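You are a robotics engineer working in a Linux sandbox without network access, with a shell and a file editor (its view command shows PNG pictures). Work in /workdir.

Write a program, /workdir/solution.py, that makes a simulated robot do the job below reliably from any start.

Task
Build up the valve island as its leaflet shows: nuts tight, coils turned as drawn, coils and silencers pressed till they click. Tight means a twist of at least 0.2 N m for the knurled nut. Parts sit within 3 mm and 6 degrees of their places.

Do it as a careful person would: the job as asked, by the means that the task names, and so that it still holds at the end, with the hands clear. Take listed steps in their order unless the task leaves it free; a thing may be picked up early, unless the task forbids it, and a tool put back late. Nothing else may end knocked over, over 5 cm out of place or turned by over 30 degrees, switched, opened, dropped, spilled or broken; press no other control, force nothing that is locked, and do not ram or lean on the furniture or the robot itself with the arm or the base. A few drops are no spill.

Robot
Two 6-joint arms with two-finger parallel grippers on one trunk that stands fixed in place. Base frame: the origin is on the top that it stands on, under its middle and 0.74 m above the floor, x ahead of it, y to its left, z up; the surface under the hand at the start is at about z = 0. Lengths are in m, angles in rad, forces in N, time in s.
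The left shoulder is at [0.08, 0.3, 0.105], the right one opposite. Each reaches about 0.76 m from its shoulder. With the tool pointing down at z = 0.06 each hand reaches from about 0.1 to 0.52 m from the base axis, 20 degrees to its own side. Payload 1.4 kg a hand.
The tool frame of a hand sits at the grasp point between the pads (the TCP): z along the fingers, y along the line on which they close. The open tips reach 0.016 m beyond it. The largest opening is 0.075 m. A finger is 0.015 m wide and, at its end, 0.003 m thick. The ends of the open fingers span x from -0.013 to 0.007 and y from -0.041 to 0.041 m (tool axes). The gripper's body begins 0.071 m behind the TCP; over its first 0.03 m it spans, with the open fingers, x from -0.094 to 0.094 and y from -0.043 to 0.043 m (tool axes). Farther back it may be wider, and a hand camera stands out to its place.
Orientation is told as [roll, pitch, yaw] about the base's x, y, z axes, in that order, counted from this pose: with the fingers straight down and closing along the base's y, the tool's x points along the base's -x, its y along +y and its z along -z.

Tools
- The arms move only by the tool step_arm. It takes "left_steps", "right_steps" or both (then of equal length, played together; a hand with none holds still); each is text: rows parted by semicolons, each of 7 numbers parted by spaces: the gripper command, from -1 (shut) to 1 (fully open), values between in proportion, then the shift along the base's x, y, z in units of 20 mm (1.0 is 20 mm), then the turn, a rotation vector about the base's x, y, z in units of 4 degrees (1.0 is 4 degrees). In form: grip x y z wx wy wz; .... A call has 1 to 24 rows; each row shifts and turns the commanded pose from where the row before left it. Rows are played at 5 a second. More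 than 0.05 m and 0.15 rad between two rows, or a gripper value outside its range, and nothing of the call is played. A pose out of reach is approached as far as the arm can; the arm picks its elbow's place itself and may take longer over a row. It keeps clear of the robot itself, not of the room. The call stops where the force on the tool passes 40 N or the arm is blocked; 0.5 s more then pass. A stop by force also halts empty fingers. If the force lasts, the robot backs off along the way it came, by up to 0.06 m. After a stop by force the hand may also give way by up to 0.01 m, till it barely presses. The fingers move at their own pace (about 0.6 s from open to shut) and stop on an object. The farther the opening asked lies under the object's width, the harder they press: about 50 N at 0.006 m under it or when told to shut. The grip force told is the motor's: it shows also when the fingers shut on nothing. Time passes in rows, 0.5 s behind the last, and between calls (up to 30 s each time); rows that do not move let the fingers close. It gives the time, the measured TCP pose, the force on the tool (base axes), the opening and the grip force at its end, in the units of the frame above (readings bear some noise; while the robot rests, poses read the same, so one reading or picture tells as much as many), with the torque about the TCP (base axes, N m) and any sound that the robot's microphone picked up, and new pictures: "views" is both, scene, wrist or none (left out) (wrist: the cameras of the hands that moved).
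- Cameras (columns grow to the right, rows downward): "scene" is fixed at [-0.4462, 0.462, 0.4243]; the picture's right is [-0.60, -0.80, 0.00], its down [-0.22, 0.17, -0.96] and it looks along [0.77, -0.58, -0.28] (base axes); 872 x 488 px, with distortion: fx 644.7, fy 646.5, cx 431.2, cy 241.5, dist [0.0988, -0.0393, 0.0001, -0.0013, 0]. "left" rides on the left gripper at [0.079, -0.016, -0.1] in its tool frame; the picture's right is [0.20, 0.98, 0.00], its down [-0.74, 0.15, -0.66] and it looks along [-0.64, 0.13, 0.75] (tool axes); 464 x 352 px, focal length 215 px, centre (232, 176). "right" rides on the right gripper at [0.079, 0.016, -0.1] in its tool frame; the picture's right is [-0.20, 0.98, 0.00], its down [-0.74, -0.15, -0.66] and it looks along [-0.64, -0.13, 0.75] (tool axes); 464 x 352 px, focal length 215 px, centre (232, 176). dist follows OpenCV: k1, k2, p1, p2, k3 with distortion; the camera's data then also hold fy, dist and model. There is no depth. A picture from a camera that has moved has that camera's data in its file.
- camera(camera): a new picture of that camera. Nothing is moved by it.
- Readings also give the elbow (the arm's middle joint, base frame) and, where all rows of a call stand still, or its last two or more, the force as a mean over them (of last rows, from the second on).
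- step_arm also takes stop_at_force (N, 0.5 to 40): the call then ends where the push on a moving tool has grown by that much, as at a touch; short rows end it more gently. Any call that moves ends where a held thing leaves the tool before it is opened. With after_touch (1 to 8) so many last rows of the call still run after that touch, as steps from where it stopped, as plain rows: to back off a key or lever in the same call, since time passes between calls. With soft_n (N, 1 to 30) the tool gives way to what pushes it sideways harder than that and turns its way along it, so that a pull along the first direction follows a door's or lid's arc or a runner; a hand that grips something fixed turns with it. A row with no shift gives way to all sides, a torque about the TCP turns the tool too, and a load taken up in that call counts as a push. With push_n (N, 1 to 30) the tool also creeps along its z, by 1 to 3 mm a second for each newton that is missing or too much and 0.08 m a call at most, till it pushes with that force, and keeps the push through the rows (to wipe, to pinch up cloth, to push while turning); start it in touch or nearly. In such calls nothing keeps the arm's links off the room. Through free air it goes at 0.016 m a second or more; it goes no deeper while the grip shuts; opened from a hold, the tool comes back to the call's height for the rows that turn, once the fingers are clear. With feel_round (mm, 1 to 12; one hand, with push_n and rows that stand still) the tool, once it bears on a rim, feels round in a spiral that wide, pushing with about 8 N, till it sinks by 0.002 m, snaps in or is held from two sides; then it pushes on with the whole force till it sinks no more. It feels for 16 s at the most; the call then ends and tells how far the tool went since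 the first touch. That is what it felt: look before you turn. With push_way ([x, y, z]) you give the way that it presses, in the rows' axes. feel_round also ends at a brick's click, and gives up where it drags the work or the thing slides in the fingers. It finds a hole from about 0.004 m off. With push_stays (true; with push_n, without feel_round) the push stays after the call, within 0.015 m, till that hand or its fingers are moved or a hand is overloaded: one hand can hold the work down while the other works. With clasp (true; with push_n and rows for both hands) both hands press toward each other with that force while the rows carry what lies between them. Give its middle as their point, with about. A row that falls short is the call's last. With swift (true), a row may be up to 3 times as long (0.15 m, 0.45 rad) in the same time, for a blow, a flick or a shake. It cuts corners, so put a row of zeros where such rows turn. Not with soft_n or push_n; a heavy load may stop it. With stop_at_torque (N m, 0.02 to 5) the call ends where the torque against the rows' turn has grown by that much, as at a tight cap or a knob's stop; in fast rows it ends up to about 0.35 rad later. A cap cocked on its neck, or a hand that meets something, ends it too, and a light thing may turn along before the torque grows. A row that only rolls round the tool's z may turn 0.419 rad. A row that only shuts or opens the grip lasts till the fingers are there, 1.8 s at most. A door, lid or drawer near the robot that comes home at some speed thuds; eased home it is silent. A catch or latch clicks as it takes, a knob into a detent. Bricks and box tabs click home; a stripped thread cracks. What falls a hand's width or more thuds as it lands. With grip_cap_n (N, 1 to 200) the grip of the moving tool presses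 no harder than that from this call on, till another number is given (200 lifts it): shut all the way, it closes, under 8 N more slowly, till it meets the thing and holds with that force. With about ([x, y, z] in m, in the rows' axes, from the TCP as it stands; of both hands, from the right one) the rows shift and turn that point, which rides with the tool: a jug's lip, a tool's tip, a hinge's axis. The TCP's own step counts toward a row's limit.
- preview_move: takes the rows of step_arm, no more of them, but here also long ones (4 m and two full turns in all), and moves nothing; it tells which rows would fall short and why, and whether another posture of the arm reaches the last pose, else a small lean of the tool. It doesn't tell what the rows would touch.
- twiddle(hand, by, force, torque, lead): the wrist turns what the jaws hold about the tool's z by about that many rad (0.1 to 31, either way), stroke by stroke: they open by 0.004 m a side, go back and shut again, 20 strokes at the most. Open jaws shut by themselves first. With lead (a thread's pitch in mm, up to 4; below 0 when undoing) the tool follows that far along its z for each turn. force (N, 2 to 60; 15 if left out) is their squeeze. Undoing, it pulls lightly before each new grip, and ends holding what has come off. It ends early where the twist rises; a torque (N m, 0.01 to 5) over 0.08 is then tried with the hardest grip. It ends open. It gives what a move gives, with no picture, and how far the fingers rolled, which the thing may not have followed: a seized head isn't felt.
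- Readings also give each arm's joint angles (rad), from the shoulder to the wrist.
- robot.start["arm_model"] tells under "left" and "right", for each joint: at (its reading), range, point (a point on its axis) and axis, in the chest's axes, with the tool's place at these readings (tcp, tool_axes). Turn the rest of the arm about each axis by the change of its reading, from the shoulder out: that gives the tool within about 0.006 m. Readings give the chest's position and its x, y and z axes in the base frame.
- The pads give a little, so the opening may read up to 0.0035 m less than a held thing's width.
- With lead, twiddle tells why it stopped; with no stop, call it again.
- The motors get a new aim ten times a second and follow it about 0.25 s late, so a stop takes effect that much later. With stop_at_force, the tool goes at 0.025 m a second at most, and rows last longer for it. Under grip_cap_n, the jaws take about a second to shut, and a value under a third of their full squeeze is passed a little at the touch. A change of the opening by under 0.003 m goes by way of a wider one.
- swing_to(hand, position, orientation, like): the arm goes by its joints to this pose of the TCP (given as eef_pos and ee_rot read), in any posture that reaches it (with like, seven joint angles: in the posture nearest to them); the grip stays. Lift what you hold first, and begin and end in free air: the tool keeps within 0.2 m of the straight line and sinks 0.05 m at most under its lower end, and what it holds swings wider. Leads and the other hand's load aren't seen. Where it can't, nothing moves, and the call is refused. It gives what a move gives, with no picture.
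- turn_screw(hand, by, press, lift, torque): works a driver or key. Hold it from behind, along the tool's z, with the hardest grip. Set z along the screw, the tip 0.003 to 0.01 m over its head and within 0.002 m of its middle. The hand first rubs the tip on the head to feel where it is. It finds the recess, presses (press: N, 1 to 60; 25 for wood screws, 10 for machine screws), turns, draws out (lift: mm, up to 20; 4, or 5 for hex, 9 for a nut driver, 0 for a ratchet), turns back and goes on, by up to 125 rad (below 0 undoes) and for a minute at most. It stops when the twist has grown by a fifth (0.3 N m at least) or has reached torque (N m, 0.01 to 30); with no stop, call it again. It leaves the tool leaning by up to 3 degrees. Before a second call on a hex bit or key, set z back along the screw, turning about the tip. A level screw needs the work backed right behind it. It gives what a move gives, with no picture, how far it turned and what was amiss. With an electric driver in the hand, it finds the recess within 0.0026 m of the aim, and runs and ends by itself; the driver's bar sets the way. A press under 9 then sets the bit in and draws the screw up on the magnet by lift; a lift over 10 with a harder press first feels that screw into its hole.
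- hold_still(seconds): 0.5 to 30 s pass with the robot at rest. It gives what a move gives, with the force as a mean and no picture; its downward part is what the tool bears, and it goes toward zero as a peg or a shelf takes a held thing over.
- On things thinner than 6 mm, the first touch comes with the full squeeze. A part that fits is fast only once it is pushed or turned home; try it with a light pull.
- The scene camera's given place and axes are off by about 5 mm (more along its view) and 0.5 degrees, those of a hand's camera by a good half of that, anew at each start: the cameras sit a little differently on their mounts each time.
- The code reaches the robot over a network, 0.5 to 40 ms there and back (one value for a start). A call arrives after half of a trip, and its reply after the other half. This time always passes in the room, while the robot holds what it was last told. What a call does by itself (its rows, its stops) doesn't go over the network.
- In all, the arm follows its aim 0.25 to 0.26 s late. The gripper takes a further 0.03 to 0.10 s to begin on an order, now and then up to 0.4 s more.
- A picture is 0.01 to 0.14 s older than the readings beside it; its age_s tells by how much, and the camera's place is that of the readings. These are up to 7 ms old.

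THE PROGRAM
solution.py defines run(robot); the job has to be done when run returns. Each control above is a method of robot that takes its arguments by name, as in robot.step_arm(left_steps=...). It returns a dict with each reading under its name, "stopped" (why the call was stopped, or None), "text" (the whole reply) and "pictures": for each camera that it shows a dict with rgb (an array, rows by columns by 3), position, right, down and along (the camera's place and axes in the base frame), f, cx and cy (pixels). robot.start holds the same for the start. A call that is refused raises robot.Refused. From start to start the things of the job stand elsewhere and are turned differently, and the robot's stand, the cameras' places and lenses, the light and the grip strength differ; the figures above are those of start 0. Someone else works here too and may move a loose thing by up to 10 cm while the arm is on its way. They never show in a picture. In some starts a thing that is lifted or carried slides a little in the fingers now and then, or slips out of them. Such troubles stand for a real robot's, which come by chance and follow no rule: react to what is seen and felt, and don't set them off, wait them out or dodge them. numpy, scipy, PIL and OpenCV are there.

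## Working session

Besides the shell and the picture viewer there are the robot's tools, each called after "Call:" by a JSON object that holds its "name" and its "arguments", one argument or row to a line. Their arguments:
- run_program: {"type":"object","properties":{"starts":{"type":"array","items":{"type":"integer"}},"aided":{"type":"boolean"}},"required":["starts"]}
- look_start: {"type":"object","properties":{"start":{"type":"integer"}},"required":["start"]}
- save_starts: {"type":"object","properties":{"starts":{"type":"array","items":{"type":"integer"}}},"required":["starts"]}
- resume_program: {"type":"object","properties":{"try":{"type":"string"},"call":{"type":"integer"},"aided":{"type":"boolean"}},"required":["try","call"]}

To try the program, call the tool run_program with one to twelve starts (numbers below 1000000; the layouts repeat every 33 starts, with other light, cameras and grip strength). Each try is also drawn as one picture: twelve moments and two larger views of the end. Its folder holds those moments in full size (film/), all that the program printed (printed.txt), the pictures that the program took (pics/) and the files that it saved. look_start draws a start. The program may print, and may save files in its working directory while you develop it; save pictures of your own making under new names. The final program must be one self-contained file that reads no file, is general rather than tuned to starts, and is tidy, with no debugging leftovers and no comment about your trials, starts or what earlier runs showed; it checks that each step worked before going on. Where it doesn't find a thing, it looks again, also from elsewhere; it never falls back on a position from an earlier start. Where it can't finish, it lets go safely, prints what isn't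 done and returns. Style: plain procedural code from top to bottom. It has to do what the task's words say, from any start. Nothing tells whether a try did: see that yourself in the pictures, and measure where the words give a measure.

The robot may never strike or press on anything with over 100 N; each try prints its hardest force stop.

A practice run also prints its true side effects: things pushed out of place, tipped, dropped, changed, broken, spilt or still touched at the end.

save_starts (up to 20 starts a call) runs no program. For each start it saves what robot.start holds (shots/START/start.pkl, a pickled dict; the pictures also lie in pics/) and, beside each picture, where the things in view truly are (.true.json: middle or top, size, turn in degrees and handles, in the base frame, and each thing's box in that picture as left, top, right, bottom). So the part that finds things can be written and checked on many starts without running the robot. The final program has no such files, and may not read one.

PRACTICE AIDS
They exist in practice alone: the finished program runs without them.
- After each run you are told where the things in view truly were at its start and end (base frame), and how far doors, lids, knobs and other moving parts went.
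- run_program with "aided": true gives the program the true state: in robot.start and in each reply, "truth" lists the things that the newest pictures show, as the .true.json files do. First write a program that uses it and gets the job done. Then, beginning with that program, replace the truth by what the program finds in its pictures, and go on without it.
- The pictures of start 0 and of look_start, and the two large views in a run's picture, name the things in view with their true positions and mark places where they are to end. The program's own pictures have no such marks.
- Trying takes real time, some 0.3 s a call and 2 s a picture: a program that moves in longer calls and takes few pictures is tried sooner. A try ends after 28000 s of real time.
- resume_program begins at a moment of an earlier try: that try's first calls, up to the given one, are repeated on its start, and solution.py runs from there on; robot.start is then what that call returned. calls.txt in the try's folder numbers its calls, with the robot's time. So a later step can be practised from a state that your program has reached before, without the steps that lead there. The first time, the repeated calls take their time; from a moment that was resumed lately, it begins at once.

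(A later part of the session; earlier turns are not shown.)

```bash
cd /workdir && wc -l src/*.py && ls dev runs | head -120
```

```text
  114 src/10_geometry.py
  115 src/20_shapes.py
  151 src/30_fit.py
  165 src/40_calib.py
  249 src/50_motion.py
  157 src/60_look.py
  163 src/65_find.py
  178 src/70_plan.py
  361 src/80_handle.py
   96 src/90_run.py
 1749 total
dev:
build.py
c1.py
c2.py
c3.py
c4.py
c5.py
c6.py
c7.py
c8.pkl
c8.py
c9.py
c9b.py
devhooks.py
dv.py
ed.py
edge.py
ev.sh
exp10.py
exp2.py
exp3.py
exp4.py
exp5.py
exp6.py
exp7.py
exp8.py
exp9.py
expbase.py
head0.py
kin.py
mont.py
off.py
sh.sh
sol.py
t1.pkl
t1.py
t10.py
t11.py
t12.py
t13.py
t14.py
t15.py
t16.pkl
t16.py
t17.py
t2.py
t3.py
t4.py
t5.py
t6.py
t7.py
t8.py
t9.py
t_kin.py

runs:
002_start6
003_start1
004_start0
004_start1
004_start14
004_start9
005_start9
006_start1
007_start9
008_start9
009_start9
010_start0
010_start6
011_start13
011_start16
011_start6
011_start7
011_start8
012_start0
012_start7
012_start9
013_start9
014_start0
014_start1
014_start2
014_start3
014_start7
014_start9
015_start3
016_start8
017_start1
018_start15
018_start7
018_start8
018_start9
```

```bash
cd /workdir && cat src/10_geometry.py src/20_shapes.py
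```

```text
"""Builds up the valve island: valves, knurled nuts, coils, silencers.

Frames: a hand's frame has x away from its camera, y along the closing line and z up the fingers. A part's
frame lies in its underside, with x toward the valve's pin or the coil's plug. The manifold's frame lies in
the middle of its top, with x toward its back. Shapes are written in mm, everything else is in m and rad.
"""
import itertools
import re

import cv2
import numpy as np
from scipy.optimize import least_squares
from scipy.spatial import ConvexHull
from scipy.spatial.distance import cdist
from scipy.spatial.transform import Rotation

SIDE = {"left": 1.0, "right": -1.0}
OTHER = {"left": "right", "right": "left"}
BASES = {hand: np.array([0.06, 0.3 * side, 0.105]) for hand, side in SIDE.items()}
OPEN = 0.075
JOINT_LOW = np.array([-2.2, -0.85, 0.45, -1.535, -1.535, -2.059])
JOINT_HIGH = np.array([2.2, 2.059, 3.054, 1.535, 1.535, 2.059])


# ---------------------------------------------------------------- frames and kinematics

def rx(a):
    c, s = np.cos(a), np.sin(a)
    return np.array([[1, 0, 0], [0, c, -s], [0, s, c]])


def ry(a):
    c, s = np.cos(a), np.sin(a)
    return np.array([[c, 0, s], [0, 1, 0], [-s, 0, c]])


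def rz(a):
    c, s = np.cos(a), np.sin(a)
    return np.array([[c, -s, 0], [s, c, 0], [0, 0, 1]])


def frame(R=np.eye(3), p=(0, 0, 0)):
    T = np.eye(4)
    T[:3, :3], T[:3, 3] = R, p
    return T


def shift(x=0.0, y=0.0, z=0.0):
    return frame(p=(x, y, z))


def inv(T):
    return frame(T[:3, :3].T, -T[:3, :3].T @ T[:3, 3])


def apply(T, P):
    return np.asarray(P) @ T[:3, :3].T + T[:3, 3]


def moved(T, d):
    """T after a shift d[:3] and a turn d[3:] in its own axes."""
    return T @ frame(cv2.Rodrigues(np.array(d[3:], float))[0], d[:3])


def delta(A, B):
    """The step d for which moved(A, d) is B."""
    T = inv(A) @ B
    return np.r_[T[:3, 3], Rotation.from_matrix(T[:3, :3]).as_rotvec()]


def yaw_of(T):
    return np.arctan2(T[1, 0] - T[0, 1], T[0, 0] + T[1, 1])


def tilt_of(T):
    return np.arccos(np.clip(T[2, 2], -1, 1))


def norm(v):
    return np.linalg.norm(v, axis=-1)


def links(base, q):
    """The frames of the six links and of the hand."""
    out, T = [], np.eye(4)
    for p, R in ((base, rz(q[0])), ((0.02, 0, 0), ry(q[1])), ((0, 0, 0.264), ry(q[2] - np.pi / 2)),
                 ((0.245, 0, 0.06), ry(q[3] - np.pi / 2)), ((0, 0, -0.074), rx(q[4])), ((0, 0, 0), rz(q[5])),
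                 ((-0.044, 0, -0.1663), np.eye(3))):
        T = T @ frame(R, p)
        out.append(T)
    return out


def forward(base, q):
    return links(base, q)[-1]


def inverse(base, T):
    """The joint angles for one or many poses of the hand; NaN beyond the arm's length."""
    x, y, z = np.moveaxis(T[..., :3, :] @ (0.044, 0, 0.1663, 1) - base, -1, 0)
    turn = np.arctan2(y, x)
    R = np.moveaxis(T, (-2, -1), (0, 1))
    ahead, aside = np.cos(turn) * R[0] + np.sin(turn) * R[1], np.cos(turn) * R[1] - np.sin(turn) * R[0]
    pitch = np.arctan2(ahead[2], R[2, 2])
    r, z = np.hypot(x, y) - 0.02 + 0.074 * np.sin(pitch), z + 0.074 * np.cos(pitch)
    upper, fore = 0.264, np.hypot(0.245, 0.06)
    cosine = (r * r + z * z - upper ** 2 - fore ** 2) / (2 * upper * fore)
    bend = np.arccos(np.where(np.abs(cosine) > 1, np.nan, cosine))
    shoulder = np.arctan2(r, z) - np.arctan2(fore * np.sin(bend), upper + fore * cosine)
    elbow = bend + np.arctan2(0.06, 0.245)
    return np.stack([turn, shoulder, elbow, np.pi + pitch - shoulder - elbow,
                     -np.arcsin(np.clip(aside[2], -1, 1)), np.arctan2(aside[0], aside[1])], axis=-1)


# ---------------------------------------------------------------- shapes

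def box(x0, x1, y0, y1, z0, z1):
    return "box", np.array([x0, y0, z0]) / 1000, np.array([x1, y1, z1]) / 1000


def cone(x, y, z0, z1, r0, r1=None):
    return ("cone",) + tuple(v / 1000 for v in (x, y, z0, z1, r0, r1 or r0))


def hexagon(z0, z1, r):
    """Its turn isn't known, so it hides other edges but has none of its own."""
    return ("hexagon",) + cone(0, 0, z0, z1, r)[1:]


def ring(x, y, z, r):
    return "ring", x / 1000, y / 1000, z / 1000, r / 1000


def line(a, b):
    return "line", np.array(a) / 1000, np.array(b) / 1000


def corners(piece):
    if piece[0] == "box":
        return np.array(list(itertools.product(*zip(piece[1], piece[2]))))
    x, y, z0, z1, r0, r1 = piece[1:]
    a = np.linspace(0, 2 * np.pi, 16, endpoint=False)
    return np.vstack([np.c_[x + r * np.cos(a), y + r * np.sin(a), z + 0 * a] for z, r in ((z0, r0), (z1, r1))])


def shape(*pieces):
    """A model made of pieces, with the corners and face planes of the solid ones."""
    solid = [corners(piece) for piece in pieces if piece[0] in ("box", "cone", "hexagon")]
    planes = [np.unique(ConvexHull(P).equations.round(7), axis=0) for P in solid]
    return {"pieces": pieces, "solids": solid, "planes": planes}


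STATIONS = {"blue": 50, "yellow": 0, "red": -50}
PORTS = np.array([(x, y, 0) for y in STATIONS.values() for x in (4, 19, 34)]) / 1000
MANIFOLD_TOP = 0.032
SHAPES = {
    "manifold": shape(
        box(-45.8, 45.8, -111.9, 111.9, -28.8, 0), box(-50.2, 50.2, -133.2, 133.2, -32, -28.8),
        *[ring(x, y, 0.1, 4.8) for x, y, _ in PORTS * 1000], ring(0, -93.9, 0, 5.4), ring(0, 93.9, 0, 5.4),
        *[cone(-14, y, 0, 40, 3.8) for y in STATIONS.values()],
        *[cone(-34, y, 0, 8.4, 2.9) for y in STATIONS.values()]),
    "valve": shape(box(-44, 44, -14, 14, 0, 27.7), cone(28, 0, 27.7, 51, 4.9), ring(-14, 0, 27.7, 4.15),
                   ring(-34, 0, 27.7, 3.0), ring(-14, 0, 0, 4.15), ring(-34, 0, 0, 3.0)),
    "nut": shape(cone(0, 0, 0, 5, 9), cone(0, 0, 5, 15.8, 13.05), ring(0, 0, 16, 4.15), ring(0, 0, 0, 4.15)),
    "coil": shape(box(-14.9, 14.9, -13.9, 13.9, 0, 25.8), box(14.9, 30.8, -9.8, 9.8, 0.5, 19.7),
                  ring(0, 0, 25.8, 5.05), ring(0, 0, 0, 5.05), ring(23.8, 0, 20.2, 2.2)),
    "silencer": shape(cone(0, 0, 0, 12, 4.9), hexagon(12, 17, 9.4), cone(0, 0, 17, 42.1, 8.65, 6.45),
                      cone(0, 0, 42.1, 43.8, 6.45, 5.0)),
    "stand": shape(box(-19, 19, -41, 41, 0, 18), ring(0, -20, 18, 5.4), ring(0, 20, 18, 5.4)),
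    "leaflet": shape(box(0, 1, -210, 210, 0, 299)),
}
ROUND = ("nut", "silencer")
LEAFLET_LEAN = frame(ry(np.radians(28)))


def middle(kind):
    P = np.vstack(SHAPES[kind]["solids"])
    return (P.min(0) + P.max(0)) / 2


def telling(kind):
    """Which of a step's six numbers make a difference to a part."""
    return np.array([1, 1, 1, 1, 1, kind not in ROUND])


def rest(kind, R):
    """The pose of a part that lies on the table at the origin, turned by R."""
    x, y, _ = R @ middle(kind)
    return frame(R, (-x, -y, -(np.vstack(SHAPES[kind]["solids"]) @ R[2]).min()))


QUARTER = np.pi / 2
RESTS = {kind: [rest(kind, R) for R in [np.eye(3)] + fallen] for kind, fallen in {
    "valve": [rx(QUARTER), rx(-QUARTER), ry(QUARTER), ry(-QUARTER)],
    "nut": [rx(np.pi), ry(QUARTER)],
    "coil": [rx(np.pi), rx(QUARTER), rx(-QUARTER), ry(-QUARTER)],
    "silencer": [ry(QUARTER + 0.085)],
    "stand": []}.items()}

# Corners of the two fingers of the left hand as (x, distance from the pad, z); the right hand is its mirror.
FINGERS = {
    -1: {"tip": (-5.3, -0.2, -14.6), "nail": (-5.7, 2.5, -15.1), "knee": (-6.0, 7.5, 12.9),
         "knuckle": (-6.1, 24.9, 54.7), "root": (-6.1, 25.0, 62.6), "heel": (10.7, -0.1, -10.8),
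         "back": (47.8, 1.8, 34.2), "inner": (-5.5, 4.3, 62.1), "far": (43.9, 24.6, 62.9)},
    1: {"tip": (-4.9, 0.4, -15.1), "nail": (-6.5, 2.4, -14.0), "knee": (-6.6, 7.2, 13.1),
        "knuckle": (-6.5, 22.6, 49.3), "root": (-5.0, 24.4, 59.8), "heel": (6.9, 0.0, -13.4),
        "back": (48.1, 2.1, 33.9), "inner": (-5.5, 4.3, 62.1), "far": (43.9, 24.6, 62.9)},
}


def finger(hand, side, width):
    """The corners of one finger in the hand's frame, in mm."""
    return {name: np.array([x, SIDE[hand] * side * (width * 500 + y), z])
            for name, (x, y, z) in FINGERS[side].items()}


def gripper_shape(hand, width):
    """The edges of the open gripper that its own camera sees."""
    lines = []
    for side in FINGERS:
        at = finger(hand, side, width)
        names = ["back", "heel", "tip", "nail", "knee", "knuckle", "root"] + ["far"] * (side < 0)
        lines += [line(at[a], at[b]) for a, b in zip(names, names[1:])]
    s, half = SIDE[hand], width * 500
    lines.append(line((-5.4, s * (half - 30.5), 64.0), (-5.4, s * (half - 20), 64.0)))
    lines.append(line((2.1, s * (8 - half), 70.7), (2.1, s * (half - 42), 70.7)))
    return shape(*lines)
```

```bash
cd /workdir && cat src/30_fit.py src/40_calib.py
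```

```text
# ---------------------------------------------------------------- fitting a shape to a hand camera's picture

FOCAL, CENTRE, SIZE = 214.8, np.array([231.5, 175.5]), (352, 464)


def pixels(Q):
    """Where points given in the camera's frame lie in its picture."""
    return Q[..., :2] / np.maximum(Q[..., 2:], 0.004) * FOCAL + CENTRE


def in_picture(uv, border=0):
    return np.all((uv >= border) & (uv <= np.array(SIZE[::-1]) - 1 - border), axis=-1)


def sample(image, uv, method=cv2.INTER_NEAREST):
    flat = np.asarray(uv, np.float32).reshape(-1, uv.shape[-2], 2)
    out = cv2.remap(image, flat, None, method, borderMode=cv2.BORDER_REPLICATE)
    return out.reshape(uv.shape[:-1] + image.shape[2:])


def paint(mask, solids, X):
    """Marks in the mask what the solids cover when they stand at X in the camera's frame."""
    for P in solids:
        Q = apply(X, P)
        if Q[:, 2].max() > 0.02:
            hull = cv2.convexHull((pixels(Q).clip(-4000, 4000) * 8).astype(np.int32))
            cv2.fillConvexPoly(mask, hull, 1, shift=3)
    return mask


def grown(mask, by):
    return cv2.dilate(mask.astype(np.uint8), cv2.getStructuringElement(cv2.MORPH_ELLIPSE, (2 * by + 1,) * 2))


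def hidden(P, eye, planes):
    """Which points have one of the convex solids between themselves and the eye."""
    out = np.zeros(len(P), bool)
    for E in planes:
        slope = (P - eye) @ E[:, :3].T + 1e-12
        t = -(E[:, :3] @ eye + E[:, 3] + 1e-4) / slope
        out |= np.where(slope < 0, t, 0).max(1).clip(0) < np.where(slope > 0, t, 1).min(1).clip(None, 1)
    return out


def outline(model, eye, step):
    """Points on the model's edges that the eye can see, and the edges' directions there."""
    lines, circles = [], []
    for piece in model["pieces"]:
        if piece[0] == "box":
            c = corners(piece)
            lines += [(c[i], c[i | bit]) for i in range(8) for bit in (1, 2, 4) if not i & bit]
        elif piece[0] == "line":
            lines.append(piece[1:])
        elif piece[0] == "ring":
            circles.append(piece[1:])
        elif piece[0] == "cone":
            x, y, z0, z1, r0, r1 = piece[1:]
            circles += [(x, y, z0, r0), (x, y, z1, r1)]
            radius = r0 + (r1 - r0) * (eye[2] - z0) / (z1 - z0)
            half = np.arccos(np.clip(radius / np.hypot(eye[0] - x, eye[1] - y), -1, 1))
            for a in np.arctan2(eye[1] - y, eye[0] - x) + np.array([-half, half]):
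                lines.append([np.array([x + r * np.cos(a), y + r * np.sin(a), z]) for z, r in ((z0, r0), (z1, r1))])
    P, D = [], []
    for a, b in lines:
        n = max(2, int(norm(b - a) / step))
        P.append(a + np.outer((np.arange(n) + 0.5) / n, b - a))
        D.append(np.tile((b - a) / norm(b - a), (n, 1)))
    for x, y, z, r in circles:
        a = np.linspace(0, 2 * np.pi, max(16, int(9 * r / step)), endpoint=False)
        P.append(np.c_[x + r * np.cos(a), y + r * np.sin(a), z + 0 * a])
        D.append(np.c_[-np.sin(a), np.cos(a), 0 * a])
    P, D = np.vstack(P), np.vstack(D)
    seen = ~hidden(P, eye, model["planes"])
    return P[seen], D[seen]


def match_edges(image, mask, model, X, reach):
    """Seeks, across each visible edge point of the model, the edge in the picture."""
    eye = inv(X)[:3, 3]
    P, D = outline(model, eye, 3 * min(norm(eye), 0.3) / FOCAL)
    Q = apply(X, P)
    uv = pixels(Q)
    ok = (Q[:, 2] > 0.02) & in_picture(uv, 3)
    if ok.sum() >= 12:
        ok &= sample(mask, uv) == 0
    if ok.sum() < 12:
        return None
    P, D, Q, uv = P[ok], D[ok], Q[ok], uv[ok]
    along = pixels(apply(X, P + D * 1e-4)) - uv
    along /= norm(along)[:, None] + 1e-12
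    across = np.c_[-along[:, 1], along[:, 0]]
    s = np.arange(-reach - 1, reach + 1.01, 0.5)
    strip = sum(sample(image, (uv + k * along)[:, None] + across[:, None] * s[:, None], cv2.INTER_CUBIC)
                for k in (-1, 0, 1)) / 3
    slope = norm(strip[:, 2:] - strip[:, :-2])
    before, here, after, s = slope[:, :-2], slope[:, 1:-1], slope[:, 2:], s[2:-2]
    merit = (here >= before) * (here > after) * np.minimum(here, 60) ** 0.7 * np.exp(-(s / reach) ** 2)
    best = np.arange(len(P)), merit.argmax(1)
    bend = np.minimum(before[best] - 2 * here[best] + after[best], -1e-6)
    pull = FOCAL / Q[:, 2:] * np.c_[across, -(across * Q[:, :2]).sum(1) / Q[:, 2]] @ X[:3, :3]
    return {"offset": s[best[1]] + 0.25 * np.clip((before[best] - after[best]) / bend, -1, 1),
            "weight": (merit[best] > 0) * np.clip((here[best] - 3.5) / 10, 0, 1),
            "jacobian": np.c_[pull, np.cross(P, pull)], "seen": ok.mean(), "uv": uv}


def spread(*sigma):
    """The covariance of a pose from its spreads in mm (three) and degrees (three)."""
    return np.diag(np.r_[np.array(sigma[:3]) / 1000, np.radians(sigma[3:])] ** 2)


def fit(image, mask, model, X, covariance, reaches=(5, 3, 2, 2), expected=None):
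    """Moves the model from its pose X in the camera's frame onto the picture's edges.

    Gives the pose, the share of the edge points that met an edge (score), the share that was in view (seen)
    and what the picture alone tells about the pose (information).
    """
    expected = X if expected is None else expected
    prior = np.linalg.inv(covariance)
    for reach in reaches:
        found = match_edges(image, mask, model, X, reach)
        if found is None:
            return {"pose": X, "score": 0.0, "seen": 0.0, "count": 0}
        J, offset, step, off = found["jacobian"], found["offset"], np.zeros(6), delta(expected, X)
        for scale in (0.6, 0.6, 0.4, 0.3, 0.3, 0.3):
            w = found["weight"] / (1 + ((offset - J @ step) / (reach * scale)) ** 2) ** 2
            information = J.T @ (J * w[:, None])
            step = np.linalg.solve(information + prior, J.T @ (w * offset) - prior @ off)
        X = moved(X, step)
    met = (found["weight"] > 0.15) & (np.abs(offset - J @ step) < 0.8)
    return {"pose": X, "score": met.mean(), "seen": found["seen"], "count": met.sum(), "information": information,
            "uv": found["uv"], "met": met,  # DEV
            }


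def dark_spots(rgb):
    """The middles and long diameters of the dark ellipses in a picture."""
    grey = cv2.GaussianBlur(rgb.max(2), (0, 0), 0.7)
    out = []
    for level in (18, 25, 35, 48, 65, 85, 110, 140):
        for contour in cv2.findContours((grey < level).astype(np.uint8), cv2.RETR_LIST, cv2.CHAIN_APPROX_NONE)[0]:
            if not 8 < len(contour) < 150 or cv2.contourArea(contour, True) > 0:
                continue
            centre, (a, b), angle = cv2.fitEllipse(contour)
            if not (2 < a and b < 3.5 * a) or any(norm(np.subtract(centre, spot[:2])) < 3 for spot in out):
                continue
            radii = norm((contour[:, 0] - centre) @ rz(np.radians(angle))[:2, :2] / (a, b))
            if radii.std() * np.sqrt(a * b) < 0.4:
                out.append((*centre, b + 1))
    return np.reshape(out, (-1, 3))


# ---------------------------------------------------------------- what is known, and the arms' calibration

MOUNTS = {
    hand: frame(np.diag([-1.0, 1, -1]) @ Rotation.from_rotvec(turn).as_matrix(), (-0.0786, -0.016 * SIDE[hand], 0.1003))
    for hand, turn in (("left", (-0.599, -0.488, 1.304)), ("right", (-0.514, -0.632, 1.690)))}
OFFSET_SPREAD = np.radians([0.7, 0.6, 0.6, 3.0, 3.0, 3.0])
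JOINT_PLAY = np.radians([0.08, 0.08, 0.1, 0.3, 0.2, 0.15])

ARMS = {}
WORLD = {}


def begin(robot):
    WORLD.clear()
    WORLD.update(robot=robot, manifold=None, sightings=[], views=[], parts=[], leaflet=None, heard="", failed=[],
                 chance=np.random.default_rng(0))
    for hand in SIDE:
        ARMS[hand] = {"offsets": np.zeros(6), "base": BASES[hand], "mount": MOUNTS[hand],
                      "finger_mount": MOUNTS[hand], "grip": OPEN, "held": None}
    note(robot.start)
    for arm in ARMS.values():
        arm.update(aim=arm["read"], home=arm["joints"])


def note(reply):
    """Takes over the readings of a reply."""
    for hand, arm in ARMS.items():
        arm["read"] = frame(Rotation.from_euler("xyz", reply[hand + "_ee_rot"]).as_matrix(), reply[hand + "_eef_pos"])
        s, q = SIDE[hand], reply[hand + "_joint angles"]
        told = np.array([-s * q[0], q[1], q[3], q[4], s * (q[5] - np.pi / 2), s * q[6]])
        finer = inverse(BASES[hand], arm["read"])
        arm["joints"] = finer if np.abs(finer - told).max() < 0.02 else told
        arm["width"] = reply[hand + "_width"]
        arm["force"] = np.array(reply[hand + "_ft_force"])
        arm["torque"] = np.array(reply[hand + "_torque"])
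    return reply


def joints(hand):
    return ARMS[hand]["joints"] + ARMS[hand]["offsets"]


def hand_pose(hand):
    return forward(ARMS[hand]["base"], joints(hand))


def camera_pose(view):
    arm = ARMS[view["hand"]]
    return forward(arm["base"], view["joints"] + arm["offsets"]) @ arm["mount"]


def gripper_mask(hand, width):
    solids = [corners(box(-5, 90, -40, 40, 69, 88))]
    for side in FINGERS:
        at = finger(hand, side, width)
        solids.append(np.array([at[name] for name in ("tip", "nail", "heel", "knee", "back", "inner")]) / 1000)
        solids.append(np.array([at[name] for name in at if name not in ("tip", "nail", "heel")]
                               + [at["back"] + (30, 0, 34)]) / 1000)
    solids.append(corners(box(-6, 40, SIDE[hand] * (width * 500 - 36), SIDE[hand] * (width * 500 + 25), 63, 70)))
    return grown(paint(np.zeros(SIZE, np.uint8), solids, inv(ARMS[hand]["mount"])), 3)


def calibrate_mount(hand, views):
    """Finds where the camera sits on the hand from how it sees the open fingers."""
    nominal, nothing = inv(MOUNTS[hand]), np.zeros(SIZE, np.uint8)
    lever = twists(np.eye(4), MOUNTS[hand])
    covariance = lever @ spread(3, 3, 4, 0.2, 0.2, 0.2) @ lever.T

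    def fit_view(view, X, reaches):
        return fit(view["image"], nothing, gripper_shape(hand, view["width"]), X, covariance, reaches, nominal)

    starts = [shift(x, y, z) @ nominal for x in (-0.004, 0, 0.004) for y in (-0.004, 0, 0.004) for z in (-0.003, 0.003)]
    rough = max((fit_view(view, X, (8, 6, 4, 3, 2)) for view in views[:2] for X in starts), key=lambda f: f["score"])
    steps = [delta(MOUNTS[hand], inv(fit_view(view, rough["pose"], (3, 2, 2))["pose"])) for view in views]
    ARMS[hand]["mount"] = ARMS[hand]["finger_mount"] = moved(MOUNTS[hand], np.median(steps, axis=0))
    log('mount', hand, rough['score'], np.median(steps, axis=0) * 1e3, np.std(steps, axis=0) * 1e3)  # DEV


def twists(T, about):
    """How T moves, in its own axes, when it rides on the frame `about` and that shifts or turns."""
    R, p = T[:3, :3].T @ about[:3, :3], apply(inv(T), about[:3, 3])
    return np.block([[R, np.cross(p, R.T).T], [np.zeros((3, 3)), R]])


def joint_twists(T, hand, q):
    axes = zip(links(ARMS[hand]["base"], q + ARMS[hand]["offsets"]), (5, 4, 4, 4, 3, 5))
    return np.stack([twists(T, link)[:, axis] for link, axis in axes], axis=1)


def add_sighting(view, found):
    """Keeps a fit of the manifold for the calibration."""
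    J = joint_twists(camera_pose(view) @ found["pose"], view["hand"], view["joints"])
    covariance = np.linalg.inv(found["information"] + np.eye(6)) + J * JOINT_PLAY ** 2 @ J.T
    WORLD["sightings"].append({"hand": view["hand"], "joints": view["joints"], "pose": found["pose"],
                               "weight": np.linalg.inv(covariance + spread(0.2, 0.2, 0.2, 0.05, 0.05, 0.05))})


def calibrate():
    """Solves for the manifold's place and each arm's joint offsets, base and camera mount from all sightings."""
    unit, mount_spread = np.eye(34), np.r_[[0.0005] * 3, np.radians([0.15] * 3)]
    rows = {hand: np.split(unit[first:first + 15], [6, 9]) for hand, first in zip(ARMS, (4, 19))}
    for tolerance in (1e9, 1e9, 100, 20, 20, 20):
        M = WORLD["manifold"]
        terms = [(unit[:4], np.array([0, 0, MANIFOLD_TOP - M[2, 3], 0]), np.diag([1, 1, 0.0002 ** -2, 1]))]
        for hand, arm in ARMS.items():
            offsets, base, mount = rows[hand]
            home = frame(p=forward(arm["base"], arm["home"] + arm["offsets"])[:3, 3])
            terms += [(offsets, -arm["offsets"], np.diag(OFFSET_SPREAD ** -2)),
                      (mount, delta(arm["mount"], arm["finger_mount"]), np.diag(mount_spread ** -2)),
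                      (base + joint_twists(home, hand, arm["home"])[:3] @ offsets,
                       (forward(BASES[hand], arm["home"]) - home)[:3, 3], np.eye(3) / 0.003 ** 2)]
        for sighting in WORLD["sightings"]:
            offsets, base, mount = rows[sighting["hand"]]
            camera = camera_pose(sighting)
            seen = camera @ sighting["pose"]
            J = (joint_twists(seen, sighting["hand"], sighting["joints"]) @ offsets + twists(seen, camera) @ mount
                 + twists(seen, np.eye(4))[:, :3] @ base - np.eye(6)[:, [0, 1, 2, 5]] @ unit[:4])
            error = delta(seen, M)
            sighting["misfit"] = error @ sighting["weight"] @ error
            terms.append((J, error, sighting["weight"] / (1 + sighting["misfit"] / tolerance)))
        step = np.linalg.solve(sum(J.T @ W @ J for J, _, W in terms), sum(J.T @ W @ error for J, error, W in terms))
        WORLD["manifold"] = moved(M, np.r_[step[:3], 0, 0, step[3]])
        for hand, arm in ARMS.items():
            offsets, base, mount = (block @ step for block in rows[hand])
            arm.update(offsets=arm["offsets"] + offsets, base=arm["base"] + base, mount=moved(arm["mount"], mount))


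def on_plane(camera, uv, z):
    """The points at height z that a camera sees at these pixels."""
    rays = np.c_[(uv - CENTRE) / FOCAL, np.ones(len(uv))] @ camera[:3, :3].T
    return camera[:3, 3] + rays * ((z - camera[2, 3]) / np.minimum(rays[:, 2:], -1e-3))


def find_manifold(view):
    """Fits the bare manifold in a view, starting from the pattern of its nine ports."""
    camera, spots = camera_pose(view), dark_spots(view["rgb"])
    P = on_plane(camera, spots[:, :2], MANIFOLD_TOP)
    size = spots[:, 2] / FOCAL * apply(inv(camera), P)[:, 2]
    likely = (size > 0.006) & (size < 0.02)
    spots, z = spots[likely], P[likely, 0] + 1j * P[likely, 1]
    ports, guesses = PORTS[:, 0] + 1j * PORTS[:, 1], {}
    for (i, j), a in itertools.product(itertools.permutations(range(len(z)), 2), range(6)):
        turn = (z[j] - z[i]) / (ports[a + 3] - ports[a])
        if 0.75 < abs(turn) < 1.33:
            gap = np.abs(((ports - ports[a]) * turn + z[i])[:, None] - z)
            hit = gap.min(1) < 0.005
            if hit.sum() >= 5:
                centre = z[i] - turn * ports[a]
                guesses[tuple(np.where(hit, gap.argmin(1), -1))] = (
                    hit.sum() - gap.min(1)[hit].sum() / 0.01,
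                    frame(rz(np.angle(turn)), (centre.real, centre.imag, MANIFOLD_TOP)))
    fits = []
    for match in sorted(guesses, key=lambda m: -guesses[m][0])[:6]:
        X, match = inv(camera) @ guesses[match][1], np.array(match)

        def misfit(d):
            seen = pixels(apply(moved(X, d), PORTS[match >= 0]))
            return np.r_[(seen - spots[match[match >= 0], :2]).ravel() / 0.3, d[3:] / 0.06]

        X = moved(X, least_squares(misfit, np.zeros(6), loss="soft_l1").x)
        fits.append(fit(view["image"], view["mask"], SHAPES["manifold"], X, spread(10, 10, 10, 3, 3, 3), (5, 4, 3, 2, 2)))
    fits = [f for f in fits if f["score"] > 0.62 and f["count"] > 150 and tilt_of(camera @ f["pose"]) < 0.25]
    return max(fits, key=lambda f: f["score"], default=None)
```

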